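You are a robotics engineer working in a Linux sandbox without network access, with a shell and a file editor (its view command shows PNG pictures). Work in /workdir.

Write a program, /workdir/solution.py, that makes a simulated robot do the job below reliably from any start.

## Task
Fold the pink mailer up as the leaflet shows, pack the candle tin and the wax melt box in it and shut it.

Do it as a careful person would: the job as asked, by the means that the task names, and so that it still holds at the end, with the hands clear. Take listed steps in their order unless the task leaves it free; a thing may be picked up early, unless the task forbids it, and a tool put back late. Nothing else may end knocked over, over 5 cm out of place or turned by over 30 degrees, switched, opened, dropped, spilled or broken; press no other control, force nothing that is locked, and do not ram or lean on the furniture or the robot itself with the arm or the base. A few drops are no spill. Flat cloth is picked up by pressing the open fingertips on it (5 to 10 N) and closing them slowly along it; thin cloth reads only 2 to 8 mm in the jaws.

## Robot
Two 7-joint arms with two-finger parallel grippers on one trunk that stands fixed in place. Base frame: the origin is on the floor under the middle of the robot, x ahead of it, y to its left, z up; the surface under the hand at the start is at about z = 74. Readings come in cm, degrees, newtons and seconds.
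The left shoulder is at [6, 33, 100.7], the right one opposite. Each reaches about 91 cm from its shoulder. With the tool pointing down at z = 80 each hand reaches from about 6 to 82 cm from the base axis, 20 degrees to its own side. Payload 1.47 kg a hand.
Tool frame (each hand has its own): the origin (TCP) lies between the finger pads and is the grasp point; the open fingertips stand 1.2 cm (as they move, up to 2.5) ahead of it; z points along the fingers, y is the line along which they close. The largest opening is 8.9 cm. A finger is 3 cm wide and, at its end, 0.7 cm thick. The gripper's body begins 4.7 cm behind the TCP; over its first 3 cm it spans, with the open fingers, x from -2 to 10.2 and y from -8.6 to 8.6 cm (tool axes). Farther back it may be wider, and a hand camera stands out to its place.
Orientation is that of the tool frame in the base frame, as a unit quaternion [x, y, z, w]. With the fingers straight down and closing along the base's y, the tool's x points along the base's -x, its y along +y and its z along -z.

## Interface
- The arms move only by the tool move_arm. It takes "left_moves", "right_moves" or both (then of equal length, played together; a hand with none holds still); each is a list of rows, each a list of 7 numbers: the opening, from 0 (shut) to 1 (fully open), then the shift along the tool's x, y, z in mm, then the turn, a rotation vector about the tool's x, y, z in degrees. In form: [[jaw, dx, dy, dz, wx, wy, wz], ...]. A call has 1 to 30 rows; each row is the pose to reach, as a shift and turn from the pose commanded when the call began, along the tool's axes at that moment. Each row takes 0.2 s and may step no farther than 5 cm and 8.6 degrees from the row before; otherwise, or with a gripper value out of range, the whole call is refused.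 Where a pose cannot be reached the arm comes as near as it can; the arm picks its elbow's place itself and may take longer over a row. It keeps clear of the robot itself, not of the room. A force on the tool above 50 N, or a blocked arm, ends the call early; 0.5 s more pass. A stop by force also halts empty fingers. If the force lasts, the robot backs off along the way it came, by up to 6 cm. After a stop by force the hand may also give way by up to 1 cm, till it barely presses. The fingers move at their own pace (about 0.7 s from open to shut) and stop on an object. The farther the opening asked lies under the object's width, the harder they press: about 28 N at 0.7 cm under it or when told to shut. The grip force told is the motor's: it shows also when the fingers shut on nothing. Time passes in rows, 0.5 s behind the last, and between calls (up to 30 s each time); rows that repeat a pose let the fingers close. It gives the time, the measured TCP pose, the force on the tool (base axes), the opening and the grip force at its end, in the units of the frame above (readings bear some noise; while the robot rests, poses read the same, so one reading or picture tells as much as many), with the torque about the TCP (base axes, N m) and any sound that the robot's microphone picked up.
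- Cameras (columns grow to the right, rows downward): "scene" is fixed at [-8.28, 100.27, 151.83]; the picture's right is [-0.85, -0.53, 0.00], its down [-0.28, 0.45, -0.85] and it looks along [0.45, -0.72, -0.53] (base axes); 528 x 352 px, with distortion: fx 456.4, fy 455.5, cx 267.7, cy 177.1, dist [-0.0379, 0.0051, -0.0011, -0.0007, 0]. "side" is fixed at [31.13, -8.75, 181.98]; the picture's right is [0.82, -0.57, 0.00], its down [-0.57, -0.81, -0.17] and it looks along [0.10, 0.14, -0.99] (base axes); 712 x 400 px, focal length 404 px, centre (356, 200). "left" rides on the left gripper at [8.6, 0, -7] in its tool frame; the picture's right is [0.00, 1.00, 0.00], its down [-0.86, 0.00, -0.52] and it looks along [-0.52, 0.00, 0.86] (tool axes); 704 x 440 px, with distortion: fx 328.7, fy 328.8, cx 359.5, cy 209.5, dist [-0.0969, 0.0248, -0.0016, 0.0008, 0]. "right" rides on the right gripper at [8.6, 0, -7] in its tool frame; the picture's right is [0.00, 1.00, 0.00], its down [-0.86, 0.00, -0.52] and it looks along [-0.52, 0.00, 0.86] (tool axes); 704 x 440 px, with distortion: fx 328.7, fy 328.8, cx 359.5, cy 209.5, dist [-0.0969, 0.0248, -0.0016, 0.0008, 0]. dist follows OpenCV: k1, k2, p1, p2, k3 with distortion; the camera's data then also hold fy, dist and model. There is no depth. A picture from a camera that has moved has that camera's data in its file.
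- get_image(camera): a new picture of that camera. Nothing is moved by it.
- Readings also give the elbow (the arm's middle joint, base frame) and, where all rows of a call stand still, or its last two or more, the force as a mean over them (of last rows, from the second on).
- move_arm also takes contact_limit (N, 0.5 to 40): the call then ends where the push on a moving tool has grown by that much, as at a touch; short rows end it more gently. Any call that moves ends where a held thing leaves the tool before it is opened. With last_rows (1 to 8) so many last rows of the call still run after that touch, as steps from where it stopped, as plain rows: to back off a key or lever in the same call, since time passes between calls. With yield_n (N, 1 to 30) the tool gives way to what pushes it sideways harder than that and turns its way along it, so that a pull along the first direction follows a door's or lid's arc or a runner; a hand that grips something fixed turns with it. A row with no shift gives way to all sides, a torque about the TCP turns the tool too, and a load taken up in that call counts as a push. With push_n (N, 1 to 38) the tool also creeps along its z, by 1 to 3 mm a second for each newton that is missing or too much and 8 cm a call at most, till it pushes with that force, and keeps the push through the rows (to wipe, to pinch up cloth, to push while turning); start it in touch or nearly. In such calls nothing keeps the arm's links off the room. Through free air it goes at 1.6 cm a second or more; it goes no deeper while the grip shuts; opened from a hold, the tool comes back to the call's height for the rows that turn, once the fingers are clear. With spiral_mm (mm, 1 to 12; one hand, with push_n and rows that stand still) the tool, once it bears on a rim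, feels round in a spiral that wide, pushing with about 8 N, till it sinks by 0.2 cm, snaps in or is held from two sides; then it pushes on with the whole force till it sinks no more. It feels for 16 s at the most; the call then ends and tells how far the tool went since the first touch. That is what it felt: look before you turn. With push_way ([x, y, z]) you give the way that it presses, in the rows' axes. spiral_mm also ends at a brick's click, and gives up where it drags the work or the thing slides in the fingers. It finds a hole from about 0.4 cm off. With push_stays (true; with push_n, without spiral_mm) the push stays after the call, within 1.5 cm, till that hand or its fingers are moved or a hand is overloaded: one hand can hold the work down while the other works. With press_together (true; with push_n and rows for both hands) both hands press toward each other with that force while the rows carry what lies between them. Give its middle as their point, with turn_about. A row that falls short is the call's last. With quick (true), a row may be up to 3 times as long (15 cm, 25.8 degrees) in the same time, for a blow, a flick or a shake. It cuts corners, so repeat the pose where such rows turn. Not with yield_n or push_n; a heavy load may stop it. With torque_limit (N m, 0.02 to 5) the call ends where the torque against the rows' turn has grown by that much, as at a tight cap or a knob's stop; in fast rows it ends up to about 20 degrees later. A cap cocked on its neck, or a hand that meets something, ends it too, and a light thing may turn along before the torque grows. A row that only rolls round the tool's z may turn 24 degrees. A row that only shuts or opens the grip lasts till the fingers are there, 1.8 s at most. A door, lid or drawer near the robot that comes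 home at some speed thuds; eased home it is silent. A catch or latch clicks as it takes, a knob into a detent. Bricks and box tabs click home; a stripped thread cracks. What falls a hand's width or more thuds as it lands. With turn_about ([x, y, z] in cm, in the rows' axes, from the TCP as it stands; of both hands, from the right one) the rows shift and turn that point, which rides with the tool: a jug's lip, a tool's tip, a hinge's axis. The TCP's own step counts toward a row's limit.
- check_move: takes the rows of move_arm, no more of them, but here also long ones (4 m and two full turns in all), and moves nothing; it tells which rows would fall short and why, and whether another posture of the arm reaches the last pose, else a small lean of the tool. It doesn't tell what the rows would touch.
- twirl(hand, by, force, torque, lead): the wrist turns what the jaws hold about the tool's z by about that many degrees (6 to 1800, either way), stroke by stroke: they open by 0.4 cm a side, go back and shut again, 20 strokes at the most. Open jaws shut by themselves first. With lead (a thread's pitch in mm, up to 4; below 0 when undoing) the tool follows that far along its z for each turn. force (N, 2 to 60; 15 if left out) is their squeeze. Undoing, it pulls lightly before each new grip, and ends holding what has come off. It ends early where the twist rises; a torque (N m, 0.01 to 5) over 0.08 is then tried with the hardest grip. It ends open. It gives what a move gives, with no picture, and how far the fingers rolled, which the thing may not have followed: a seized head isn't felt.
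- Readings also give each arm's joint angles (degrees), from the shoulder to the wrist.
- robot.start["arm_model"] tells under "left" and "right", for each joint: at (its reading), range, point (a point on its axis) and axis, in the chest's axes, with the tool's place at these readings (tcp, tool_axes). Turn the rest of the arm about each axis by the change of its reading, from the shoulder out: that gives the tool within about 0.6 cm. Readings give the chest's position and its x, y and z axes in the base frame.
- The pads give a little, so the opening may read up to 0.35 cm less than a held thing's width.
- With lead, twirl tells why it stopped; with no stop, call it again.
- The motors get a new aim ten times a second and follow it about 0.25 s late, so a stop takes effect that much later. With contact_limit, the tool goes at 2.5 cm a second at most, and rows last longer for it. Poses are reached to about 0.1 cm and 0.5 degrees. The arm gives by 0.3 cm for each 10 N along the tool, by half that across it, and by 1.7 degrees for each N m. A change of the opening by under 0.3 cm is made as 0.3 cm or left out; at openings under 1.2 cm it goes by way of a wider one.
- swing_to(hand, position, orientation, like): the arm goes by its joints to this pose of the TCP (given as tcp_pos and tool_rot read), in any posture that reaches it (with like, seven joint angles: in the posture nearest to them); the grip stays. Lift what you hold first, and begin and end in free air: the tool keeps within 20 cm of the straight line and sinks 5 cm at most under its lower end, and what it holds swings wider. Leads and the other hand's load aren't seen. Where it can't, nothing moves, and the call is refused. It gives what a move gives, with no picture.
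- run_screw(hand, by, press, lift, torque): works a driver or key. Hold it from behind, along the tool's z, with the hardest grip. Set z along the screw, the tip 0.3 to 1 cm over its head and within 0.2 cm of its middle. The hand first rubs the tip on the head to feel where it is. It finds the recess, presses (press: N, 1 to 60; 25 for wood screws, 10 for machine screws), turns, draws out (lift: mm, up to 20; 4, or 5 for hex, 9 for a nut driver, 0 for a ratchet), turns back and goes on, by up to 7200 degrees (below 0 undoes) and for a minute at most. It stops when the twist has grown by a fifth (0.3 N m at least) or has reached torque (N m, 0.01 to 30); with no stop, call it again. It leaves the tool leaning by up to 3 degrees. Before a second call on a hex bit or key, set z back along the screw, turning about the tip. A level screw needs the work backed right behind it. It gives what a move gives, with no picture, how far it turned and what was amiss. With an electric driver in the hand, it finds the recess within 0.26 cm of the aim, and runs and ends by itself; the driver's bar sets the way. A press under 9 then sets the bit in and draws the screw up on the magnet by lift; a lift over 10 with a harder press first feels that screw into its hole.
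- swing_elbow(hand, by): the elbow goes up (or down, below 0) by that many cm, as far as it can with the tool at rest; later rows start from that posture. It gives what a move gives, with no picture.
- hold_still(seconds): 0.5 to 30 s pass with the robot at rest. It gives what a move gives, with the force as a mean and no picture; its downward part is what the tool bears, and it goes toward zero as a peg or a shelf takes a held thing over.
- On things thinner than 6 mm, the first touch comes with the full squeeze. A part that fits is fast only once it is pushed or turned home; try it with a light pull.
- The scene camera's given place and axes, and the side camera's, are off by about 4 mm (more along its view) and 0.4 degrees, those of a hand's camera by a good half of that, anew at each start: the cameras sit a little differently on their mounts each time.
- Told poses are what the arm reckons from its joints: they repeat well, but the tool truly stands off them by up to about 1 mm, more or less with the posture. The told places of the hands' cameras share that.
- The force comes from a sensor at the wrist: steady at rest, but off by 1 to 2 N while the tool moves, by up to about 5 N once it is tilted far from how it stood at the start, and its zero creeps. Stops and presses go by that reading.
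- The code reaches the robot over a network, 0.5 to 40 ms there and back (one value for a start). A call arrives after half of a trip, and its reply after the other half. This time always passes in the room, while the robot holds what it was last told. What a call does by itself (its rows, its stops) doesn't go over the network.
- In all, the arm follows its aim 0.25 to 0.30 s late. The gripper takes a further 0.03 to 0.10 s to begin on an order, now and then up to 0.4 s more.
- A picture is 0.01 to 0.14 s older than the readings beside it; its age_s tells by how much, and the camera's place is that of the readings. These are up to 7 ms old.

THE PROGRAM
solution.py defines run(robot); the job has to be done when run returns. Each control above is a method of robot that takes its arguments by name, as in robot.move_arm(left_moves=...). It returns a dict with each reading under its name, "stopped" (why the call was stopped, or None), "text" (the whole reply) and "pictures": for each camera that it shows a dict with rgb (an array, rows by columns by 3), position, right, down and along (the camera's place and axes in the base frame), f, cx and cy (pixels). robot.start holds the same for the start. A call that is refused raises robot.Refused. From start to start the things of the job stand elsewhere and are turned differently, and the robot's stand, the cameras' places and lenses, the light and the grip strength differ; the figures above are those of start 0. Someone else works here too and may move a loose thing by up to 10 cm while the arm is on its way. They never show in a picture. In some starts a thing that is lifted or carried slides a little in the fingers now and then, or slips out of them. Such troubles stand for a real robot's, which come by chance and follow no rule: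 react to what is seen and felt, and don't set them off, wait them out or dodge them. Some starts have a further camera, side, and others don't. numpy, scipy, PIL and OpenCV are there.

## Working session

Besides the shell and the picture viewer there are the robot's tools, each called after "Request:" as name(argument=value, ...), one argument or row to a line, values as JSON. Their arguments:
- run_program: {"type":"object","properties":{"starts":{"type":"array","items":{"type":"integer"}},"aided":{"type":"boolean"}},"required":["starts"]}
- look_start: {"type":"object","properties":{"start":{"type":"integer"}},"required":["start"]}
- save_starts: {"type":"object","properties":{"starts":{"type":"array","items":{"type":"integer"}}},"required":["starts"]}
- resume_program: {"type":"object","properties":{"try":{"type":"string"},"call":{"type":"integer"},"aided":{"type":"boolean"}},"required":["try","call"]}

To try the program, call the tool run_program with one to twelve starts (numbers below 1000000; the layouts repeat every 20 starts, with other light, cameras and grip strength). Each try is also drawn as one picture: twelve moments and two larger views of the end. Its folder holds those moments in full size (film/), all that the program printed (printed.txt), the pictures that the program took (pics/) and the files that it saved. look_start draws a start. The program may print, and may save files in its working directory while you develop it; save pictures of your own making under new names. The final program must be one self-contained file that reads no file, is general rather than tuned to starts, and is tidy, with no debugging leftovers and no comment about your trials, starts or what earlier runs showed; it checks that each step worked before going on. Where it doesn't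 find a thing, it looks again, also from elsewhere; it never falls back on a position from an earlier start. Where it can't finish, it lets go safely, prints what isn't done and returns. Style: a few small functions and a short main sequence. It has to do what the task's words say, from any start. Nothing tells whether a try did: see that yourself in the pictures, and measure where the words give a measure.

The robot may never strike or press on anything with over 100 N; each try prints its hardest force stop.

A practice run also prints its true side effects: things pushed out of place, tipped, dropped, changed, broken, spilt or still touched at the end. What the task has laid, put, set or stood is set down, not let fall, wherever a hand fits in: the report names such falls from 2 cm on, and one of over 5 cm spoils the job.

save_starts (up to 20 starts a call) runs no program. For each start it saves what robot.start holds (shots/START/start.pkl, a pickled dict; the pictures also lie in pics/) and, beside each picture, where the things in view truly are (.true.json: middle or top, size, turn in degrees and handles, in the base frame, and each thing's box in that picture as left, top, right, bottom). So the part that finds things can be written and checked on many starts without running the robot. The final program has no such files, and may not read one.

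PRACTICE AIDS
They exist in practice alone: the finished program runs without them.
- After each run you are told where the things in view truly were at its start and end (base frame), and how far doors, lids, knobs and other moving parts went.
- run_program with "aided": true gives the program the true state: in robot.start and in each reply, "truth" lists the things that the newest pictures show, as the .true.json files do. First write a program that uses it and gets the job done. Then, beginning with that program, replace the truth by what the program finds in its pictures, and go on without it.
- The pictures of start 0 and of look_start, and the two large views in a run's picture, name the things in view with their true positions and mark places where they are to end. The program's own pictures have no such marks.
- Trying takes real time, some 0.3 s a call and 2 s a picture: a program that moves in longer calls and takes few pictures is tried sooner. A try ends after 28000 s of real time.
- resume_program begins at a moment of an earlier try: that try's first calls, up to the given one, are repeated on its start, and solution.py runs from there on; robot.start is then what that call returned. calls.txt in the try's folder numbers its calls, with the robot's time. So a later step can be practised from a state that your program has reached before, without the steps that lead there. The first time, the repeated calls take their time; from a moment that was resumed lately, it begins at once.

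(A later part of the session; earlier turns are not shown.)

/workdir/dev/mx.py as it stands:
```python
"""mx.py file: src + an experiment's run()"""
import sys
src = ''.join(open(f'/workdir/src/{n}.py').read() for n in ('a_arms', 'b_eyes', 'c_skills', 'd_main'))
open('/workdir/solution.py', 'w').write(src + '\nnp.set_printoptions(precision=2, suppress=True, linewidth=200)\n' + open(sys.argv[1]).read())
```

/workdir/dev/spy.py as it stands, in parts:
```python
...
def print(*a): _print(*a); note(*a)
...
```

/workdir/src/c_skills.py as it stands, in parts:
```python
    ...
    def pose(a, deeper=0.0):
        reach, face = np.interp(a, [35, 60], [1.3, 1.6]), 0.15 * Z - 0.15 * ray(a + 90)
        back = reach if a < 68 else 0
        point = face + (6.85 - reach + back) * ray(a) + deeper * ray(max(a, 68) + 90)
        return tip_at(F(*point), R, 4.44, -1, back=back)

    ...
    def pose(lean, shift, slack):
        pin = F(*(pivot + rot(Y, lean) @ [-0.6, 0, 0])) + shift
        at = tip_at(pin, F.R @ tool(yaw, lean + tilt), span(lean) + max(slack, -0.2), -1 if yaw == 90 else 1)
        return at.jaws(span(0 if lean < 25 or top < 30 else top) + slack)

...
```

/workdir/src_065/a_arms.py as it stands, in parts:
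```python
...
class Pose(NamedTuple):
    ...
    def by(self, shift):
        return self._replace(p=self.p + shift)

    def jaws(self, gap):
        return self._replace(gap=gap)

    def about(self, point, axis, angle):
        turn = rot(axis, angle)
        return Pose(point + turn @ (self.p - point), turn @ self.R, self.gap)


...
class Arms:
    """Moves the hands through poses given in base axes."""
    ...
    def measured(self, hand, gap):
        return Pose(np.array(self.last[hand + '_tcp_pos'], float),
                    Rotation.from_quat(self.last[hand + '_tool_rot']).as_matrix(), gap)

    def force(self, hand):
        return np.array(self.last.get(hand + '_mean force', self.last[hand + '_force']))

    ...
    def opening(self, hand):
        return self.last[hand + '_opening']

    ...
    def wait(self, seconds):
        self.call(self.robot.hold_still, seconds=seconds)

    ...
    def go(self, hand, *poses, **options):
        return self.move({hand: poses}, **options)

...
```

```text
truly, parts that move: pink mailer back wall turns from 90 (shut) to 0 (open) degrees: -0 at the start, -0 to 135.8 on the way, 89.8 at the end; pink mailer left back ear turns from 90 (shut) to 0 (open) degrees: 0 at the start, -1.4 to 150.5 on the way, 89.5 at the end; pink mailer lid turns from 90 (shut) to 0 (open) degrees: -0 at the start, -2.3 to 90.4 on the way, 90.4 at the end; pink mailer left lid wing turns from 90 (shut) to 0 (open) degrees: 0 at the start, -2 to 160.4 on the way, 90.8 at the end; pink mailer left outer wall turns from 90 (shut) to 0 (open) degrees: -0 at the start, -0.1 to 90.4 on the way, 89.7 at the end; pink mailer left wall top turns from 90 (shut) to 0 (open) degrees: 0 at the start, -0.7 to 80.7 on the way, 78.6 at the end; pink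 mailer right back ear turns from 90 (shut) to 0 (open) degrees: 0 at the start, -2.3 to 138.6 on the way, 89.5 at the end; pink mailer tuck flap turns from 90 (shut) to 0 (open) degrees: -0 at the start, -35.7 to 112.5 on the way, 89.3 at the end
Setback: the tuck flap slipped
The mailer is folded, packed and shut.

start 37: the program ran to its end; ended at 868 s after 358 calls; force stops 0; side effects: none; picture: runs/066_start37/film.png
truly, at the start (base frame, cm): pink mailer middle [41.7, 15.8, 74.1], turned -60.0 degrees; candle tin middle [46.8, -12.0, 75.3], turned 165.0 degrees; pink mailer inside top [42.1, 16.0, 74.3], turned -60.0 degrees; wax melt box middle [61.0, -11.0, 75.0], turned 42.0 degrees; pink mailer right front ear middle [39.6, 1.3, 74.1], turned to -0.0 degrees (shut 90.0, open 0.0); pink mailer left outer wall middle [35.4, 26.9, 74.1], turned to -0.0 degrees (shut 90.0, open 0.0); pink mailer left back ear middle [43.8, 30.2, 74.1], turned to 0.0 degrees (shut 90.0, open 0.0); pink mailer back wall middle [49.6, 20.3, 74.1], turned to -0.0 degrees (shut 90.0, open 0.0); pink mailer right inner wall middle [51.7, -1.9, 74.1], turned to 0.0 degrees (shut 90.0, open 0.0); pink mailer left wall top middle [33.5, 30.2, 74.1], turned to 0.0 degrees (shut 90.0, open 0.0); pink mailer right wall top middle [49.9, 1.3, 74.1], turned to 0.0 degrees (shut 90.0, open 0.0); pink mailer left front ear middle [28.2, 21.4, 74.1], turned to -0.0 degrees (shut 90.0, open 0.0); pink mailer right outer wall middle [48.0, 4.6, 74.1], turned to -0.0 degrees (shut 90.0, open 0.0); pink mailer front wall middle [33.8, 11.3, 74.1], turned to 0.0 degrees (shut 90.0, open 0.0); pink mailer left inner wall middle [31.7, 33.4, 74.1], turned to 0.0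 degrees (shut 90.0, open 0.0); pink mailer left lid wing middle [52.1, 34.0, 74.1], turned to 0.0 degrees (shut 90.0, open 0.0)
truly, at the end (base frame, cm): pink mailer middle [41.5, 11.9, 74.1], turned -89.0 degrees; candle tin middle [44.0, 17.3, 75.6], turned -104.0 degrees; pink mailer inside top [41.9, 11.9, 74.3], turned -89.0 degrees; wax melt box middle [40.9, 11.2, 75.3], turned -180.0 degrees; pink mailer left wall top middle [41.4, 20.9, 81.1], turned to 79.1 degrees (shut 90.0, open 0.0); pink mailer right wall top middle [41.6, 2.9, 81.1], turned to 84.8 degrees (shut 90.0, open 0.0); pink mailer left lid wing middle [41.5, 20.1, 78.4], turned to 89.4 degrees (shut 90.0, open 0.0); pink mailer left outer wall middle [41.4, 21.3, 77.6], turned to 89.7 degrees (shut 90.0, open 0.0); pink mailer right lid wing middle [41.7, 3.9, 78.4], turned to 94.8 degrees (shut 90.0, open 0.0); pink mailer left inner wall middle [41.4, 20.6, 77.8], turned to 100.1 degrees (shut 90.0, open 0.0); pink mailer right outer wall middle [41.6, 2.6, 77.6], turned to 89.6 degrees (shut 90.0, open 0.0); pink mailer left front ear middle [38.3, 20.9, 77.5], turned to 89.5 degrees (shut 90.0, open 0.0); pink mailer right front ear middle [38.4, 2.9, 77.5], turned to 89.5 degrees (shut 90.0, open 0.0); pink mailer right inner wall middle [41.6, 3.3, 77.7], turned to 94.6 degrees (shut 90.0, open 0.0); pink mailer left back ear middle [44.5, 21.0, 77.4], turned to 89.5 degrees (shut 90.0, open 0.0); pink mailer right back ear middle [44.7, 2.9, 77.4], turned to 89.5 degrees (shut 90.0, open 0.0)
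truly, parts that move: pink mailer right front ear turns from 90 (shut) to 0 (open) degrees: -0 at the start, -3.8 to 140.3 on the way, 89.5 at the end; pink mailer left outer wall turns from 90 (shut) to 0 (open) degrees: -0 at the start, -0.1 to 90.4 on the way, 89.7 at the end; pink mailer left back ear turns from 90 (shut) to 0 (open) degrees: 0 at the start, -1.3 to 148.3 on the way, 89.5 at the end; pink mailer back wall turns from 90 (shut) to 0 (open) degrees: -0 at the start, -0 to 136.1 on the way, 90 at the end; pink mailer right inner wall turns from 90 (shut) to 0 (open) degrees: 0 at the start, 0 to 123.3 on the way, 94.6 at the end; pink mailer left wall top turns from 90 (shut) to 0 (open) degrees: 0 at the start, -0.8 to 80.8 on the way, 79.1 at the end; pink mailer right wall top turns from 90 (shut) to 0 (open) degrees: 0 at the start, -0.7 to 87.4 on the way, 84.8 at the end; pink mailer left front ear turns from 90 (shut) to 0 (open) degrees: -0 at the start, -3.8 to 152.3 on the way, 89.5 at the end
Setback: the edge slipped off the pad
The mailer is folded, packed and shut.

start 39: the program ran to its end; ended at 884 s after 361 calls; force stops 0; side effects: none; picture: runs/066_start39/film.png
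truly, at the start (base frame, cm): pink mailer middle [42.1, 11.2, 74.1], turned -82.0 degrees; candle tin middle [33.5, -20.5, 75.3], turned -38.0 degrees; pink mailer inside top [42.5, 11.2, 74.3], turned -82.0 degrees; wax melt box middle [53.2, -18.7, 75.0], turned -15.0 degrees; pink mailer left back ear middle [49.4, 23.8, 74.1], turned to 0.0 degrees (shut 90.0, open 0.0); pink mailer left outer wall middle [40.3, 23.8, 74.1], turned to -0.0 degrees (shut 90.0, open 0.0); pink mailer left wall top middle [39.8, 27.6, 74.1], turned to 0.0 degrees (shut 90.0, open 0.0); pink mailer left lid wing middle [58.5, 24.4, 74.1], turned to 0.0 degrees (shut 90.0, open 0.0); pink mailer back wall middle [51.2, 12.5, 74.1], turned to -0.0 degrees (shut 90.0, open 0.0); pink mailer left inner wall middle [39.2, 31.3, 74.1], turned to 0.0 degrees (shut 90.0, open 0.0); pink mailer lid middle [60.0, 13.8, 74.1], turned to -0.0 degrees (shut 90.0, open 0.0); red pillar candle middle [35.9, -34.0, 77.5], turned 90.0 degrees; pink mailer left front ear middle [31.6, 21.3, 74.1], turned to -0.0 degrees (shut 90.0, open 0.0); grooved post middle [44.2, -44.0, 80.8], turned -90.0 degrees; grooved post middle [39.7, -44.0, 80.8], turned -90.0 degrees; grooved post middle [48.7, -44.0, 80.8], turned -90.0 degrees
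truly, at the end (base frame, cm): pink mailer middle [41.6, 12.3, 74.1], turned -90.0 degrees; candle tin middle [43.9, 17.7, 75.6], turned 123.0 degrees; pink mailer inside top [42.0, 12.3, 74.3], turned -90.0 degrees; wax melt box middle [41.1, 11.7, 75.3], turned 0.0 degrees; pink mailer left wall top middle [41.5, 21.3, 81.1], turned to 79.3 degrees (shut 90.0, open 0.0); pink mailer right wall top middle [41.7, 3.3, 81.1], turned to 85.7 degrees (shut 90.0, open 0.0); pink mailer left lid wing middle [41.7, 20.5, 78.4], turned to 90.1 degrees (shut 90.0, open 0.0); pink mailer left outer wall middle [41.5, 21.7, 77.6], turned to 89.7 degrees (shut 90.0, open 0.0); pink mailer right lid wing middle [41.8, 4.3, 78.4], turned to 94.2 degrees (shut 90.0, open 0.0); pink mailer right outer wall middle [41.7, 3.0, 77.6], turned to 89.6 degrees (shut 90.0, open 0.0); pink mailer left inner wall middle [41.5, 21.0, 77.8], turned to 100.0 degrees (shut 90.0, open 0.0); pink mailer left front ear middle [38.4, 21.3, 77.5], turned to 89.5 degrees (shut 90.0, open 0.0); pink mailer right front ear middle [38.5, 3.3, 77.5], turned to 89.5 degrees (shut 90.0, open 0.0); pink mailer right inner wall middle [41.7, 3.7, 77.7], turned to 93.7 degrees (shut 90.0, open 0.0); pink mailer left back ear middle [44.6, 21.4, 77.4], turned to 89.5 degrees (shut 90.0, open 0.0); pink mailer right back ear middle [44.7, 3.3, 77.4], turned to 89.5 degrees (shut 90.0, open 0.0)
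truly, parts that move: pink mailer left back ear turns from 90 (shut) to 0 (open) degrees: 0 at the start, -1.3 to 148.8 on the way, 89.5 at the end; pink mailer left outer wall turns from 90 (shut) to 0 (open) degrees: -0 at the start, -0.1 to 90.4 on the way, 89.7 at the end; pink mailer left wall top turns from 90 (shut) to 0 (open) degrees: 0 at the start, -0.9 to 81 on the way, 79.3 at the end; pink mailer left lid wing turns from 90 (shut) to 0 (open) degrees: 0 at the start, -3 to 157.6 on the way, 90.1 at the end; pink mailer back wall turns from 90 (shut) to 0 (open) degrees: -0 at the start, -0.2 to 136.1 on the way, 89.7 at the end; pink mailer left inner wall turns from 90 (shut) to 0 (open) degrees: 0 at the start, 0 to 121.6 on the way, 100 at the end; pink mailer lid turns from 90 (shut) to 0 (open) degrees: -0 at the start, -4.2 to 90.4 on the way, 90.4 at the end; pink mailer left front ear turns from 90 (shut) to 0 (open) degrees: -0 at the start, -4.9 to 151 on the way, 89.5 at the end
Setback: the candle tin slipped out
The mailer is folded, packed and shut.

start 20: the program ran to its end; ended at 843 s after 334 calls; force stops 0; side effects: none; picture: runs/066_start20/film.png
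truly, at the start (base frame, cm): pink mailer middle [34.8, 12.0, 74.1], turned -102.0 degrees; candle tin middle [42.7, -19.0, 75.3], turned -169.0 degrees; pink mailer inside top [35.2, 11.9, 74.3], turned -102.0 degrees; wax melt box middle [35.8, -30.7, 75.0], turned -170.0 degrees; pink mailer back wall middle [43.7, 10.1, 74.1], turned to -0.0 degrees (shut 90.0, open 0.0); pink mailer left back ear middle [45.9, 21.4, 74.1], turned to 0.0 degrees (shut 90.0, open 0.0); pink mailer lid middle [52.4, 8.2, 74.1], turned to -0.0 degrees (shut 90.0, open 0.0); pink mailer left lid wing middle [54.6, 18.8, 74.1], turned to 0.0 degrees (shut 90.0, open 0.0); pink mailer left outer wall middle [37.5, 24.5, 74.1], turned to -0.0 degrees (shut 90.0, open 0.0); pink mailer left wall top middle [38.2, 28.2, 74.1], turned to 0.0 degrees (shut 90.0, open 0.0); pink mailer right back ear middle [41.1, -1.1, 74.1], turned to 0.0 degrees (shut 90.0, open 0.0); pink mailer right lid wing middle [50.1, -2.3, 74.1], turned to 0.0 degrees (shut 90.0, open 0.0); pink mailer front wall middle [25.9, 13.9, 74.1], turned to 0.0 degrees (shut 90.0, open 0.0); pink mailer left inner wall middle [39.0, 31.9, 74.1], turned to 0.0 degrees (shut 90.0, open 0.0); pink mailer tuck flap middle [60.8, 6.4, 74.1], turned to -0.0 degrees (shut 90.0, open 0.0); pink mailer right outer wall middle [32.1, -0.5, 74.1], turned to -0.0 degrees (shut 90.0, open 0.0)
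truly, at the end (base frame, cm): pink mailer middle [41.5, 12.1, 74.1], turned -89.0 degrees; candle tin middle [43.6, 17.5, 75.6], turned -50.0 degrees; pink mailer inside top [41.9, 12.1, 74.3], turned -89.0 degrees; wax melt box middle [41.0, 11.5, 75.3], turned 1.0 degrees; pink mailer right wall top middle [41.7, 3.0, 81.1], turned to 79.8 degrees (shut 90.0, open 0.0); pink mailer left wall top middle [41.3, 21.1, 81.1], turned to 79.5 degrees (shut 90.0, open 0.0); pink mailer left lid wing middle [41.4, 20.3, 78.4], turned to 89.1 degrees (shut 90.0, open 0.0); pink mailer right lid wing middle [41.7, 4.0, 78.4], turned to 93.1 degrees (shut 90.0, open 0.0); pink mailer right outer wall middle [41.7, 2.7, 77.6], turned to 89.7 degrees (shut 90.0, open 0.0); pink mailer left outer wall middle [41.3, 21.4, 77.6], turned to 89.7 degrees (shut 90.0, open 0.0); pink mailer right inner wall middle [41.7, 3.4, 77.8], turned to 99.5 degrees (shut 90.0, open 0.0); pink mailer right front ear middle [38.5, 3.0, 77.5], turned to 89.5 degrees (shut 90.0, open 0.0); pink mailer left inner wall middle [41.3, 20.7, 77.8], turned to 99.8 degrees (shut 90.0, open 0.0); pink mailer left front ear middle [38.1, 21.0, 77.5], turned to 89.5 degrees (shut 90.0, open 0.0); pink mailer right back ear middle [44.7, 3.1, 77.4], turned to 89.5 degrees (shut 90.0, open 0.0); pink mailer left back ear middle [44.4, 21.1, 77.4], turned to 89.5 degrees (shut 90.0, open 0.0)
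truly, parts that move: pink mailer back wall turns from 90 (shut) to 0 (open) degrees: -0 at the start, -0 to 135.9 on the way, 90 at the end; pink mailer left back ear turns from 90 (shut) to 0 (open) degrees: 0 at the start, -1.3 to 147.7 on the way, 89.5 at the end; pink mailer lid turns from 90 (shut) to 0 (open) degrees: -0 at the start, -2.4 to 90.2 on the way, 90.2 at the end; pink mailer left lid wing turns from 90 (shut) to 0 (open) degrees: 0 at the start, -2 to 159 on the way, 89.1 at the end; pink mailer left outer wall turns from 90 (shut) to 0 (open) degrees: -0 at the start, -0.1 to 90.4 on the way, 89.7 at the end; pink mailer left wall top turns from 90 (shut) to 0 (open) degrees: 0 at the start, -0.7 to 81.4 on the way, 79.5 at the end; pink mailer right back ear turns from 90 (shut) to 0 (open) degrees: 0 at the start, -1.9 to 139.8 on the way, 89.5 at the end; pink mailer right lid wing turns from 90 (shut) to 0 (open) degrees: 0 at the start, 0 to 157.8 on the way, 93.1 at the end
The mailer is folded, packed and shut.

start 22: the program ran to its end; ended at 854 s after 345 calls; force stops 0; side effects: none; picture: runs/066_start22/film.png
truly, at the start (base frame, cm): pink mailer middle [37.0, 17.2, 74.1], turned -124.0 degrees; candle tin middle [37.6, -17.4, 75.3], turned -113.0 degrees; pink mailer inside top [37.4, 17.0, 74.3], turned -124.0 degrees; wax melt box middle [57.3, -11.2, 75.0], turned -14.0 degrees; pink mailer right lid wing middle [46.1, -1.7, 74.1], turned to 0.0 degrees (shut 90.0, open 0.0); pink mailer right back ear middle [38.1, 2.7, 74.1], turned to 0.0 degrees (shut 90.0, open 0.0); pink mailer left inner wall middle [48.3, 34.1, 74.1], turned to 0.0 degrees (shut 90.0, open 0.0); pink mailer lid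 middle [52.1, 7.2, 74.1], turned to -0.0 degrees (shut 90.0, open 0.0); pink mailer tuck flap middle [59.2, 2.4, 74.1], turned to -0.0 degrees (shut 90.0, open 0.0); pink mailer left wall top middle [46.3, 31.0, 74.1], turned to 0.0 degrees (shut 90.0, open 0.0); pink mailer left outer wall middle [44.2, 27.9, 74.1], turned to -0.0 degrees (shut 90.0, open 0.0); pink mailer left back ear middle [50.9, 21.8, 74.1], turned to 0.0 degrees (shut 90.0, open 0.0); pink mailer back wall middle [44.6, 12.2, 74.1], turned to -0.0 degrees (shut 90.0, open 0.0); pink mailer right wall top middle [27.8, 3.4, 74.1], turned to 0.0 degrees (shut 90.0, open 0.0); pink mailer right inner wall middle [25.8, 0.4, 74.1], turned to 0.0 degrees (shut 90.0, open 0.0); pink mailer right outer wall middle [29.9, 6.6, 74.1], turned to -0.0 degrees (shut 90.0, open 0.0)
truly, at the end (base frame, cm): pink mailer middle [41.6, 12.1, 74.1], turned -91.0 degrees; candle tin middle [44.1, 17.3, 75.6], turned 2.0 degrees; pink mailer inside top [42.0, 12.1, 74.3], turned -91.0 degrees; wax melt box middle [41.1, 11.5, 75.3], turned -1.0 degrees; pink mailer left wall top middle [41.8, 21.1, 81.1], turned to 78.3 degrees (shut 90.0, open 0.0); pink mailer right wall top middle [41.5, 3.1, 81.1], turned to 85.8 degrees (shut 90.0, open 0.0); pink mailer left lid wing middle [41.9, 20.3, 78.4], turned to 91.4 degrees (shut 90.0, open 0.0); pink mailer left outer wall middle [41.8, 21.5, 77.6], turned to 89.7 degrees (shut 90.0, open 0.0); pink mailer right lid wing middle [41.6, 4.0, 78.4], turned to 91.3 degrees (shut 90.0, open 0.0); pink mailer right outer wall middle [41.5, 2.8, 77.6], turned to 89.6 degrees (shut 90.0, open 0.0); pink mailer left inner wall middle [41.8, 20.8, 77.8], turned to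 101.0 degrees (shut 90.0, open 0.0); pink mailer left front ear middle [38.6, 21.2, 77.5], turned to 89.5 degrees (shut 90.0, open 0.0); pink mailer right front ear middle [38.3, 3.2, 77.5], turned to 89.5 degrees (shut 90.0, open 0.0); pink mailer right inner wall middle [41.5, 3.5, 77.7], turned to 93.6 degrees (shut 90.0, open 0.0); pink mailer left back ear middle [44.8, 21.1, 77.4], turned to 89.5 degrees (shut 90.0, open 0.0); pink mailer right back ear middle [44.5, 3.1, 77.4], turned to 89.5 degrees (shut 90.0, open 0.0)
truly, parts that move: pink mailer right lid wing turns from 90 (shut) to 0 (open) degrees: 0 at the start, 0 to 156.7 on the way, 91.3 at the end; pink mailer right back ear turns from 90 (shut) to 0 (open) degrees: 0 at the start, -2.2 to 139.5 on the way, 89.5 at the end; pink mailer left inner wall turns from 90 (shut) to 0 (open) degrees: 0 at the start, 0 to 120.5 on the way, 101 at the end; pink mailer lid turns from 90 (shut) to 0 (open) degrees: -0 at the start, -3.6 to 90.1 on the way, 90.1 at the end; pink mailer tuck flap turns from 90 (shut) to 0 (open) degrees: -0 at the start, -37 to 112 on the way, 89.5 at the end; pink mailer left wall top turns from 90 (shut) to 0 (open) degrees: 0 at the start, -0.7 to 80.1 on the way, 78.3 at the end; pink mailer left outer wall turns from 90 (shut) to 0 (open) degrees: -0 at the start, -0.1 to 90.4 on the way, 89.7 at the end; pink mailer left back ear turns from 90 (shut) to 0 (open) degrees: 0 at the start, -1.3 to 147.7 on the way, 89.5 at the end
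The mailer is folded, packed and shut.

start 24: the program ran to its end; ended at 871 s after 353 calls; force stops 0; side effects: none; picture: runs/066_start24/film.png
truly, at the start (base frame, cm): pink mailer middle [39.5, 19.5, 74.1], turned -118.0 degrees; candle tin middle [46.0, -11.5, 75.3], turned 74.0 degrees; pink mailer inside top [39.8, 19.3, 74.3], turned -118.0 degrees; wax melt box middle [53.5, -22.2, 75.0], turned -32.0 degrees; pink mailer right lid wing middle [50.4, 1.6, 74.1], turned to 0.0 degrees (shut 90.0, open 0.0); pink mailer right back ear middle [42.0, 5.1, 74.1], turned to 0.0 degrees (shut 90.0, open 0.0); pink mailer right inner wall middle [30.0, 1.5, 74.1], turned to 0.0 degrees (shut 90.0, open 0.0); pink mailer right wall top middle [31.7, 4.8, 74.1], turned to 0.0 degrees (shut 90.0, open 0.0); pink mailer right outer wall middle [33.5, 8.2, 74.1], turned to -0.0 degrees (shut 90.0, open 0.0); pink mailer front wall middle [31.5, 23.7, 74.1], turned to 0.0 degrees (shut 90.0, open 0.0); pink mailer left outer wall middle [45.4, 30.8, 74.1], turned to -0.0 degrees (shut 90.0, open 0.0); pink mailer left front ear middle [36.9, 33.8, 74.1], turned to -0.0 degrees (shut 90.0, open 0.0); pink mailer lid middle [55.4, 11.1, 74.1], turned to -0.0 degrees (shut 90.0, open 0.0); pink mailer left wall top middle [47.2, 34.2, 74.1], turned to 0.0 degrees (shut 90.0, open 0.0); pink mailer tuck flap middle [63.0, 7.1, 74.1], turned to -0.0 degrees (shut 90.0, open 0.0); pink mailer back wall middle [47.5, 15.2, 74.1], turned to -0.0 degrees (shut 90.0, open 0.0)
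truly, at the end (base frame, cm): pink mailer middle [41.4, 12.3, 74.1], turned -89.0 degrees; candle tin middle [43.9, 17.7, 75.6], turned -175.0 degrees; pink mailer inside top [41.8, 12.3, 74.3], turned -89.0 degrees; wax melt box middle [40.8, 11.8, 75.3], turned 1.0 degrees; pink mailer left wall top middle [41.1, 21.3, 81.1], turned to 79.0 degrees (shut 90.0, open 0.0); pink mailer right wall top middle [41.6, 3.2, 81.1], turned to 86.9 degrees (shut 90.0, open 0.0); pink mailer left lid wing middle [41.2, 20.5, 78.4], turned to 89.3 degrees (shut 90.0, open 0.0); pink mailer left outer wall middle [41.1, 21.6, 77.6], turned to 89.7 degrees (shut 90.0, open 0.0); pink mailer right lid wing middle [41.6, 4.3, 78.4], turned to 96.0 degrees (shut 90.0, open 0.0); pink mailer right outer wall middle [41.6, 2.9, 77.6], turned to 89.6 degrees (shut 90.0, open 0.0); pink mailer left inner wall middle [41.1, 20.9, 77.8], turned to 100.3 degrees (shut 90.0, open 0.0); pink mailer left front ear middle [38.0, 21.2, 77.5], turned to 89.5 degrees (shut 90.0, open 0.0); pink mailer right front ear middle [38.4, 3.2, 77.5], turned to 89.5 degrees (shut 90.0, open 0.0); pink mailer right inner wall middle [41.6, 3.6, 77.7], turned to 92.5 degrees (shut 90.0, open 0.0); pink mailer left back ear middle [44.2, 21.3, 77.4], turned to 89.5 degrees (shut 90.0, open 0.0); pink mailer right back ear middle [44.6, 3.3, 77.4], turned to 89.5 degrees (shut 90.0, open 0.0)
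truly, parts that move: pink mailer right lid wing turns from 90 (shut) to 0 (open) degrees: 0 at the start, 0 to 162.6 on the way, 96 at the end; pink mailer right back ear turns from 90 (shut) to 0 (open) degrees: 0 at the start, -2.6 to 140.4 on the way, 89.5 at the end; pink mailer right inner wall turns from 90 (shut) to 0 (open) degrees: 0 at the start, 0 to 123 on the way, 92.5 at the end; pink mailer right wall top turns from 90 (shut) to 0 (open) degrees: 0 at the start, -0.8 to 90.2 on the way, 86.9 at the end; pink mailer right outer wall turns from 90 (shut) to 0 (open) degrees: -0 at the start, -0.1 to 90.4 on the way, 89.6 at the end; pink mailer front wall turns from 90 (shut) to 0 (open) degrees: 0 at the start, 0 to 135.8 on the way, 89.3 at the end; pink mailer left outer wall turns from 90 (shut) to 0 (open) degrees: -0 at the start, -0.1 to 90.4 on the way, 89.7 at the end; pink mailer left front ear turns from 90 (shut) to 0 (open) degrees: -0 at the start, -2.4 to 150.5 on the way, 89.5 at the end
The mailer is folded, packed and shut.

start 25: the program ran to its end; ended at 847 s after 345 calls; force stops 0; side effects: none; picture: runs/066_start25/film.png
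truly, at the start (base frame, cm): pink mailer middle [42.3, 14.7, 74.1], turned -68.0 degrees; candle tin middle [46.0, -13.8, 75.3], turned 143.0 degrees; pink mailer inside top [42.6, 14.8, 74.3], turned -68.0 degrees; wax melt box middle [36.0, -8.9, 75.0], turned 107.0 degrees; pink mailer left back ear middle [46.3, 28.7, 74.1], turned to 0.0 degrees (shut 90.0, open 0.0); pink mailer left lid wing middle [55.0, 31.4, 74.1], turned to 0.0 degrees (shut 90.0, open 0.0); pink mailer right inner wall middle [49.8, -4.2, 74.1], turned to 0.0 degrees (shut 90.0, open 0.0); pink mailer left wall top middle [36.1, 30.1, 74.1], turned to 0.0 degrees (shut 90.0, open 0.0); pink mailer left outer wall middle [37.5, 26.6, 74.1], turned to -0.0 degrees (shut 90.0, open 0.0); pink mailer left inner wall middle [34.7, 33.5, 74.1], turned to 0.0 degrees (shut 90.0, open 0.0); pink mailer back wall middle [50.7, 18.1, 74.1], turned to -0.0 degrees (shut 90.0, open 0.0); pink mailer lid middle [59.0, 21.4, 74.1], turned to -0.0 degrees (shut 90.0, open 0.0); pink mailer right wall top middle [48.4, -0.7, 74.1], turned to 0.0 degrees (shut 90.0, open 0.0); pink mailer right front ear middle [38.2, 0.7, 74.1], turned to -0.0 degrees (shut 90.0, open 0.0); red pillar candle middle [35.9, -39.0, 77.5], turned 90.0 degrees; pink mailer right outer wall middle [47.0, 2.8, 74.1], turned to -0.0 degrees (shut 90.0, open 0.0)
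truly, at the end (base frame, cm): pink mailer middle [41.4, 12.2, 74.1], turned -89.0 degrees; candle tin middle [43.7, 17.7, 75.6], turned -103.0 degrees; pink mailer inside top [41.8, 12.2, 74.3], turned -89.0 degrees; wax melt box middle [40.8, 11.8, 75.3], turned -179.0 degrees; pink mailer left wall top middle [41.2, 21.2, 81.1], turned to 79.0 degrees (shut 90.0, open 0.0); pink mailer right wall top middle [41.6, 3.2, 81.1], turned to 85.8 degrees (shut 90.0, open 0.0); pink mailer left lid wing middle [41.3, 20.4, 78.4], turned to 89.1 degrees (shut 90.0, open 0.0); pink mailer right lid wing middle [41.7, 4.2, 78.4], turned to 93.7 degrees (shut 90.0, open 0.0); pink mailer left outer wall middle [41.2, 21.5, 77.6], turned to 89.7 degrees (shut 90.0, open 0.0); pink mailer right outer wall middle [41.6, 2.8, 77.6], turned to 89.6 degrees (shut 90.0, open 0.0); pink mailer left inner wall middle [41.2, 20.8, 77.8], turned to 100.3 degrees (shut 90.0, open 0.0); pink mailer right front ear middle [38.4, 3.1, 77.5], turned to 89.5 degrees (shut 90.0, open 0.0); pink mailer left front ear middle [38.0, 21.1, 77.5], turned to 89.5 degrees (shut 90.0, open 0.0); pink mailer right inner wall middle [41.6, 3.6, 77.7], turned to 93.5 degrees (shut 90.0, open 0.0); pink mailer left back ear middle [44.3, 21.3, 77.4], turned to 89.5 degrees (shut 90.0, open 0.0); pink mailer right back ear middle [44.7, 3.3, 77.4], turned to 89.5 degrees (shut 90.0, open 0.0)
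truly, parts that move: pink mailer left back ear turns from 90 (shut) to 0 (open) degrees: 0 at the start, -1.2 to 145.9 on the way, 89.5 at the end; pink mailer left lid wing turns from 90 (shut) to 0 (open) degrees: 0 at the start, -3.1 to 157.2 on the way, 89.1 at the end; pink mailer right inner wall turns from 90 (shut) to 0 (open) degrees: 0 at the start, 0 to 125.1 on the way, 93.5 at the end; pink mailer left wall top turns from 90 (shut) to 0 (open) degrees: 0 at the start, -0.7 to 81.2 on the way, 79 at the end; pink mailer left outer wall turns from 90 (shut) to 0 (open) degrees: -0 at the start, -0.1 to 90.4 on the way, 89.7 at the end; pink mailer left inner wall turns from 90 (shut) to 0 (open) degrees: 0 at the start, 0 to 120.7 on the way, 100.3 at the end; pink mailer back wall turns from 90 (shut) to 0 (open) degrees: -0 at the start, -0.1 to 136.6 on the way, 89.9 at the end; pink mailer lid turns from 90 (shut) to 0 (open) degrees: -0 at the start, -3.7 to 90.1 on the way, 90.1 at the end
The mailer is folded, packed and shut.

start 26: the program ran to its end; ended at 848 s after 344 calls; force stops 0; side effects: none; picture: runs/066_start26/film.png
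truly, at the start (base frame, cm): pink mailer middle [38.9, 25.4, 74.1], turned -128.0 degrees; candle tin middle [39.2, -11.4, 75.3], turned 171.0 degrees; pink mailer inside top [39.2, 25.1, 74.3], turned -128.0 degrees; wax melt box middle [50.3, -7.8, 75.0], turned -5.0 degrees; pink mailer right lid wing middle [46.3, 5.7, 74.1], turned to 0.0 degrees (shut 90.0, open 0.0); pink mailer right back ear middle [38.7, 10.8, 74.1], turned to 0.0 degrees (shut 90.0, open 0.0); pink mailer tuck flap middle [59.7, 8.8, 74.1], turned to -0.0 degrees (shut 90.0, open 0.0); pink mailer lid middle [53.0, 14.2, 74.1], turned to -0.0 degrees (shut 90.0, open 0.0); pink mailer back wall middle [46.0, 19.7, 74.1], turned to -0.0 degrees (shut 90.0, open 0.0); pink mailer front wall middle [31.8, 31.0, 74.1], turned to 0.0 degrees (shut 90.0, open 0.0); pink mailer right wall top middle [28.6, 12.4, 74.1], turned to 0.0 degrees (shut 90.0, open 0.0); pink mailer right inner wall middle [26.2, 9.5, 74.1], turned to 0.0 degrees (shut 90.0, open 0.0); pink mailer right outer wall middle [30.9, 15.3, 74.1], turned to -0.0 degrees (shut 90.0, open 0.0); pink mailer left front ear middle [39.0, 40.0, 74.1], turned to -0.0 degrees (shut 90.0, open 0.0); pink mailer left outer wall middle [46.8, 35.4, 74.1], turned to -0.0 degrees (shut 90.0, open 0.0); pink mailer right front ear middle [24.7, 21.9, 74.1], turned to -0.0 degrees (shut 90.0, open 0.0)
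truly, at the end (base frame, cm): pink mailer middle [41.3, 12.1, 74.1], turned -89.0 degrees; candle tin middle [43.8, 17.5, 75.6], turned -85.0 degrees; pink mailer inside top [41.7, 12.1, 74.3], turned -89.0 degrees; wax melt box middle [40.7, 11.5, 75.3], turned 1.0 degrees; pink mailer left wall top middle [41.1, 21.1, 81.1], turned to 79.8 degrees (shut 90.0, open 0.0); pink mailer right wall top middle [41.4, 3.0, 81.1], turned to 84.8 degrees (shut 90.0, open 0.0); pink mailer left lid wing middle [41.3, 20.3, 78.4], turned to 90.0 degrees (shut 90.0, open 0.0); pink mailer right lid wing middle [41.5, 3.9, 78.4], turned to 91.6 degrees (shut 90.0, open 0.0); pink mailer left outer wall middle [41.1, 21.4, 77.6], turned to 89.7 degrees (shut 90.0, open 0.0); pink mailer right outer wall middle [41.4, 2.7, 77.6], turned to 89.6 degrees (shut 90.0, open 0.0); pink mailer left inner wall middle [41.1, 20.7, 77.8], turned to 99.5 degrees (shut 90.0, open 0.0); pink mailer left front ear middle [38.0, 21.0, 77.5], turned to 89.5 degrees (shut 90.0, open 0.0); pink mailer right front ear middle [38.3, 3.0, 77.5], turned to 89.5 degrees (shut 90.0, open 0.0); pink mailer right inner wall middle [41.4, 3.4, 77.7], turned to 94.6 degrees (shut 90.0, open 0.0); pink mailer left back ear middle [44.2, 21.1, 77.4], turned to 89.5 degrees (shut 90.0, open 0.0); pink mailer right back ear middle [44.5, 3.1, 77.4], turned to 89.5 degrees (shut 90.0, open 0.0)
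truly, parts that move: pink mailer right lid wing turns from 90 (shut) to 0 (open) degrees: 0 at the start, 0 to 161.1 on the way, 91.6 at the end; pink mailer right back ear turns from 90 (shut) to 0 (open) degrees: 0 at the start, -3.2 to 139.8 on the way, 89.5 at the end; pink mailer tuck flap turns from 90 (shut) to 0 (open) degrees: -0 at the start, -39.5 to 111 on the way, 89.4 at the end; pink mailer lid turns from 90 (shut) to 0 (open) degrees: -0 at the start, -2.2 to 90.2 on the way, 90.2 at the end; pink mailer back wall turns from 90 (shut) to 0 (open) degrees: -0 at the start, -0 to 136.9 on the way, 89.7 at the end; pink mailer front wall turns from 90 (shut) to 0 (open) degrees: 0 at the start, 0 to 137.1 on the way, 89.3 at the end; pink mailer right wall top turns from 90 (shut) to 0 (open) degrees: 0 at the start, -0.6 to 86.9 on the way, 84.8 at the end; pink mailer right inner wall turns from 90 (shut) to 0 (open) degrees: 0 at the start, 0 to 125.3 on the way, 94.6 at the end
The mailer is folded, packed and shut.

start 30: the program ran to its end; ended at 746 s after 294 calls; force stops 0; side effects: none; picture: runs/066_start30/film.png
truly, at the start (base frame, cm): pink mailer middle [44.6, 2.2, 74.1], turned -94.0 degrees; candle tin middle [60.6, -27.4, 75.3], turned 86.0 degrees; pink mailer inside top [45.0, 2.1, 74.3], turned -94.0 degrees; wax melt box middle [62.7, -16.9, 75.0], turned -20.0 degrees; pink mailer left back ear middle [54.3, 13.0, 74.1], turned to 0.0 degrees (shut 90.0, open 0.0); pink mailer back wall middle [53.7, 1.5, 74.1], turned to -0.0 degrees (shut 90.0, open 0.0); pink mailer left outer wall middle [45.5, 14.9, 74.1], turned to -0.0 degrees (shut 90.0, open 0.0); pink mailer left lid wing middle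 [63.3, 11.6, 74.1], turned to 0.0 degrees (shut 90.0, open 0.0); pink mailer left wall top middle [45.8, 18.7, 74.1], turned to 0.0 degrees (shut 90.0, open 0.0); pink mailer lid middle [62.6, 0.9, 74.1], turned to -0.0 degrees (shut 90.0, open 0.0); pink mailer left inner wall middle [46.0, 22.4, 74.1], turned to 0.0 degrees (shut 90.0, open 0.0); pink mailer left front ear middle [36.5, 14.3, 74.1], turned to -0.0 degrees (shut 90.0, open 0.0); pink mailer right inner wall middle [43.1, -18.1, 74.1], turned to 0.0 degrees (shut 90.0, open 0.0); pink mailer front wall middle [35.5, 2.8, 74.1], turned to 0.0 degrees (shut 90.0, open 0.0); pink mailer right back ear middle [52.7, -10.0, 74.1], turned to 0.0 degrees (shut 90.0, open 0.0); pink mailer right wall top middle [43.4, -14.4, 74.1], turned to 0.0 degrees (shut 90.0, open 0.0)
truly, at the end (base frame, cm): pink mailer middle [41.6, 12.4, 74.1], turned -89.0 degrees; candle tin middle [44.2, 17.8, 75.6], turned 166.0 degrees; pink mailer inside top [42.0, 12.4, 74.3], turned -89.0 degrees; wax melt box middle [41.1, 11.8, 75.3], turned 1.0 degrees; pink mailer left wall top middle [41.4, 21.4, 81.1], turned to 78.7 degrees (shut 90.0, open 0.0); pink mailer right wall top middle [41.8, 3.3, 81.1], turned to 84.2 degrees (shut 90.0, open 0.0); pink mailer left lid wing middle [41.5, 20.6, 78.4], turned to 89.1 degrees (shut 90.0, open 0.0); pink mailer right lid wing middle [41.8, 4.4, 78.4], turned to 96.1 degrees (shut 90.0, open 0.0); pink mailer left outer wall middle [41.4, 21.7, 77.6], turned to 89.7 degrees (shut 90.0, open 0.0); pink mailer right outer wall middle [41.8, 3.0, 77.6], turned to 89.6 degrees (shut 90.0, open 0.0); pink mailer left inner wall middle [41.4, 21.0, 77.8], turned to 100.6 degrees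 (shut 90.0, open 0.0); pink mailer left front ear middle [38.3, 21.3, 77.5], turned to 89.5 degrees (shut 90.0, open 0.0); pink mailer right front ear middle [38.6, 3.3, 77.5], turned to 89.5 degrees (shut 90.0, open 0.0); pink mailer right inner wall middle [41.8, 3.7, 77.7], turned to 95.2 degrees (shut 90.0, open 0.0); pink mailer left back ear middle [44.5, 21.4, 77.4], turned to 89.5 degrees (shut 90.0, open 0.0); pink mailer right back ear middle [44.9, 3.4, 77.4], turned to 89.5 degrees (shut 90.0, open 0.0)
truly, parts that move: pink mailer left back ear turns from 90 (shut) to 0 (open) degrees: 0 at the start, -1.2 to 148.6 on the way, 89.5 at the end; pink mailer back wall turns from 90 (shut) to 0 (open) degrees: -0 at the start, -0 to 137 on the way, 90.1 at the end; pink mailer left outer wall turns from 90 (shut) to 0 (open) degrees: -0 at the start, -0.1 to 90.4 on the way, 89.7 at the end; pink mailer left lid wing turns from 90 (shut) to 0 (open) degrees: 0 at the start, -2.5 to 157.9 on the way, 89.1 at the end; pink mailer left wall top turns from 90 (shut) to 0 (open) degrees: 0 at the start, -0.9 to 80.5 on the way, 78.7 at the end; pink mailer lid turns from 90 (shut) to 0 (open) degrees: -0 at the start, -4.1 to 89.8 on the way, 89.8 at the end; pink mailer left inner wall turns from 90 (shut) to 0 (open) degrees: 0 at the start, 0 to 121.6 on the way, 100.6 at the end; pink mailer left front ear turns from 90 (shut) to 0 (open) degrees: -0 at the start, -3.7 to 148.8 on the way, 89.5 at the end
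Setback: the edge slipped off the pad
The mailer is folded, packed and shut.

start 35: the program ran to its end; ended at 831 s after 323 calls; force stops 0; side effects: none; picture: runs/066_start35/film.png
truly, at the start (base frame, cm): pink mailer middle [53.4, 21.4, 74.1], turned -86.0 degrees; candle tin middle [53.7, -14.2, 75.3], turned -74.0 degrees; pink mailer inside top [53.8, 21.4, 74.3], turned -86.0 degrees; wax melt box middle [66.2, -24.4, 75.0], turned 98.0 degrees; pink mailer right inner wall middle [55.0, 1.1, 74.1], turned to 0.0 degrees (shut 90.0, open 0.0); pink mailer right wall top middle [54.7, 4.8, 74.1], turned to 0.0 degrees (shut 90.0, open 0.0); pink mailer right outer wall middle [54.4, 8.6, 74.1], turned to -0.0 degrees (shut 90.0, open 0.0); pink mailer right front ear middle [45.4, 9.2, 74.1], turned to -0.0 degrees (shut 90.0, open 0.0); pink mailer front wall middle [44.4, 20.7, 74.1], turned to 0.0 degrees (shut 90.0, open 0.0); pink mailer right back ear middle [63.3, 10.6, 74.1], turned to 0.0 degrees (shut 90.0, open 0.0); pink mailer left front ear middle [43.6, 32.2, 74.1], turned to -0.0 degrees (shut 90.0, open 0.0); red pillar candle middle [50.9, -39.0, 77.5], turned 90.0 degrees; pink mailer left outer wall middle [52.5, 34.1, 74.1], turned to -0.0 degrees (shut 90.0, open 0.0); pink mailer left wall top middle [52.2, 37.9, 74.1], turned to 0.0 degrees (shut 90.0, open 0.0); pink mailer right lid wing middle [72.2, 12.0, 74.1], turned to 0.0 degrees (shut 90.0, open 0.0); pink mailer left inner wall middle [51.9, 41.6, 74.1], turned to 0.0 degrees (shut 90.0, open 0.0)
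truly, at the end (base frame, cm): pink mailer middle [47.1, 12.2, 74.1], turned -91.0 degrees; candle tin middle [49.7, 17.6, 75.6], turned 39.0 degrees; pink mailer inside top [47.5, 12.2, 74.3], turned -91.0 degrees; wax melt box middle [46.7, 11.7, 75.3], turned 179.0 degrees; pink mailer left wall top middle [47.2, 21.3, 81.1], turned to 78.8 degrees (shut 90.0, open 0.0); pink mailer right wall top middle [47.0, 3.2, 81.1], turned to 85.6 degrees (shut 90.0, open 0.0); pink mailer left lid wing middle [47.3, 20.5, 78.5], turned to 89.6 degrees (shut 90.0, open 0.0); pink mailer right lid wing middle [47.1, 4.2, 78.5], turned to 93.0 degrees (shut 90.0, open 0.0); pink mailer left outer wall middle [47.2, 21.6, 77.6], turned to 89.7 degrees (shut 90.0, open 0.0); pink mailer right outer wall middle [47.0, 2.9, 77.6], turned to 89.6 degrees (shut 90.0, open 0.0); pink mailer left inner wall middle [47.2, 20.9, 77.8], turned to 100.5 degrees (shut 90.0, open 0.0); pink mailer left front ear middle [44.0, 21.3, 77.5], turned to 89.5 degrees (shut 90.0, open 0.0); pink mailer right front ear middle [43.8, 3.3, 77.5], turned to 89.5 degrees (shut 90.0, open 0.0); pink mailer right inner wall middle [47.0, 3.6, 77.7], turned to 93.7 degrees (shut 90.0, open 0.0); pink mailer left back ear middle [50.3, 21.2, 77.4], turned to 89.5 degrees (shut 90.0, open 0.0); pink mailer right back ear middle [50.1, 3.2, 77.4], turned to 89.5 degrees (shut 90.0, open 0.0)
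truly, parts that move: pink mailer right inner wall turns from 90 (shut) to 0 (open) degrees: 0 at the start, 0 to 125.2 on the way, 93.7 at the end; pink mailer right wall top turns from 90 (shut) to 0 (open) degrees: 0 at the start, -0.8 to 88.6 on the way, 85.6 at the end; pink mailer right outer wall turns from 90 (shut) to 0 (open) degrees: -0 at the start, -3.2 to 90.4 on the way, 89.6 at the end; pink mailer right front ear turns from 90 (shut) to 0 (open) degrees: -0 at the start, -4.1 to 139.2 on the way, 89.5 at the end; pink mailer front wall turns from 90 (shut) to 0 (open) degrees: 0 at the start, 0 to 136.8 on the way, 89.3 at the end; pink mailer right back ear turns from 90 (shut) to 0 (open) degrees: 0 at the start, -3 to 139.4 on the way, 89.5 at the end; pink mailer left front ear turns from 90 (shut) to 0 (open) degrees: -0 at the start, -4.1 to 151 on the way, 89.5 at the end; pink mailer left outer wall turns from 90 (shut) to 0 (open) degrees: -0 at the start, -0.1 to 90.4 on the way, 89.7 at the end
The mailer is folded, packed and shut.
```

```bash
cd /workdir && cat > dev/x4.py <<'E'
def run(robot):
    arms = Arms(robot); out = open('o.txt', 'w', buffering=1); hand = 'left'
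    arms.pose[hand] = arms.pose[hand].jaws(0.75); arms.pose['right'] = arms.pose['right'].jaws(0.5)
    def truth():
        T = {t['name']: t for c in ('scene',) for t in robot.get_image(camera=c).get('truth', [])}
        return [T.get(f'pink mailer {hand} {n}', {}).get('now') for n in ('outer wall', 'wall top', 'inner wall')]
    def show(tag):
        print(tag, arms.last['time'], 'cmd', arms.pose[hand].p, np.array(arms.last[hand + '_tcp_pos']), arms.force(hand), arms.opening(hand), 'clicks', arms.clicks, (arms.last['stopped'] or '')[:50], truth(), file=out)
    for k in range(9):
        missing = arms.force(hand) - 44 * Z
        arms.go(hand, *[arms.pose[hand].by(0.3 * missing / max(11, np.linalg.norm(missing)))] * 2, step=0.15, holding=True)
        if k > 2: show(k)
    keep = arms.pose[hand]
    eased = arms.measured(hand, 0.75).by(0.3 * Z)
    arms.go(hand, eased, eased); show('eased')
    arms.go(hand, *[eased.jaws(2.7)] * 3); show('open')
    top = eased.p - 4.7 * eased.R @ Z
    for tilt in (4, 8):
        p = eased.jaws(2.7).about(top, X, tilt)
        arms.go(hand, p, p); show(f'tilt {tilt}')
        for k in range(5):
            missing = (arms.force(hand) - 36 * Z) * Z
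            arms.go(hand, *[arms.pose[hand].by(0.3 * missing / max(11, np.linalg.norm(missing)))] * 2, step=0.15, holding=True)
            show(k)
        arms.go(hand, p, p); show('off')
    arms.wait(10); show('later')
E
python3 dev/mx.py dev/x4.py; for s in 29 39 36; do echo -- $s; grep -n "Setback" -B3 -A6 runs/066_start$s/notes.txt | cut -c1-120; done
```

```text
-- 29
38-[268] can [43.6, 17.9, 75.6] 131.0 e(0.15,0.00)
39-[272] wax [63.2, -22.9, 75.0] -20.0 e(-0.00,0.10,0) w4.6
40-[274] wax [63.2, -22.9, 75.0] -20.0 e(0.15,-0.00,0) w4.6
41:[278] Setback: the wax melt box slipped out
42-[283] (41.1,12.5,1.2) e(0.1,0.1,-0.1) LWT=84/90 LIW=96/90
43-[286] wax [63.1, -22.7, 75.0] -20.0 e(-0.10,0.30,-6) w4.6
44-[288] wax [63.1, -22.7, 75.0] -20.0 e(0.10,0.20,-4) w4.6
45-[290] wax [63.1, -22.7, 75.0] -20.0 e(0.10,0.10,-6) w4.6
46-[292] wax [63.1, -22.7, 75.0] -20.0 e(0.30,-0.10,0) w4.6
47-[296] wax [63.1, -22.7, 75.0] -20.0 e(0.10,-0.00,0) w4.6
48-[298] wax [63.1, -22.7, 75.0] -20.0 e(0.10,-0.10,0) w4.6
49:[302] Setback: the wax melt box slipped out
50-[307] (41.1,12.5,1.2) e(0.1,0.1,-0.1) LWT=84/90 LIW=96/90
51-[310] wax [59.8, -20.6, 75.0] -11.0 e(0.20,0.20,-6) w4.6
52-[312] wax [59.8, -20.6, 75.0] -11.0 e(0.20,0.40,-5) w4.6
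53-[314] wax [59.8, -20.6, 75.0] -11.0 e(0.10,0.20,-5) w4.6
54-[316] wax [59.8, -20.6, 75.0] -11.0 e(0.35,-0.00,-3) w4.6
55-[320] wax [59.8, -20.6, 75.0] -11.0 e(0.20,-0.00,1) w4.6
-- 39
32-[240] == 6 done t=591 
33-[244] can [64.4, -11.9, 75.3] 7.0 e(-0.10,-0.05)
34-[246] can [64.4, -11.9, 75.3] 7.0 e(0.05,-0.05)
35:[250] Setback: the candle tin slipped out
36-[255] (41.3,12.3,0.0) e(0.1,-0.1,-0.0) LWT=80/90 LIW=99/90
37-[258] can unseen None [63.3, -12.2, 75.3]
38-[260] can unseen None [63.3, -12.2, 75.3]
39-[262] can unseen None [63.3, -12.2, 75.3]
40-[264] can [63.3, -12.2, 75.3] 53.0 e(-0.25,-0.05)
41-[268] can [63.3, -12.2, 75.3] 53.0 e(-0.05,-0.10)
-- 36
18-[98] (34.1,12.3,-15.9) e(0.1,0.0,-0.3)
19-[111] (33.6,12.8,-16.7) e(0.1,0.0,-0.2)
20-[124] (33.0,13.1,-16.9) e(0.1,0.0,-0.2)
21:[132] Setback: the tuck flap slipped
22-[138] (28.9,13.5,-15.0) e(0.0,0.1,-0.2)
23-[154] (28.6,13.7,-14.0) e(0.1,0.0,-0.7) lid=1/2 TF=4/4
24-[154] == 4 done t=380 
25-[163] (41.3,11.9,0.0) e(0.1,-0.0,-0.6)
26-[179] (41.3,11.9,0.0) e(0.1,-0.0,-0.7) LFE=88/86 LBE=88/84
27-[194] (41.3,12.0,0.0) e(0.1,-0.0,-0.3) LFE=88/80 RFE=81/80 RBE=80/79
```

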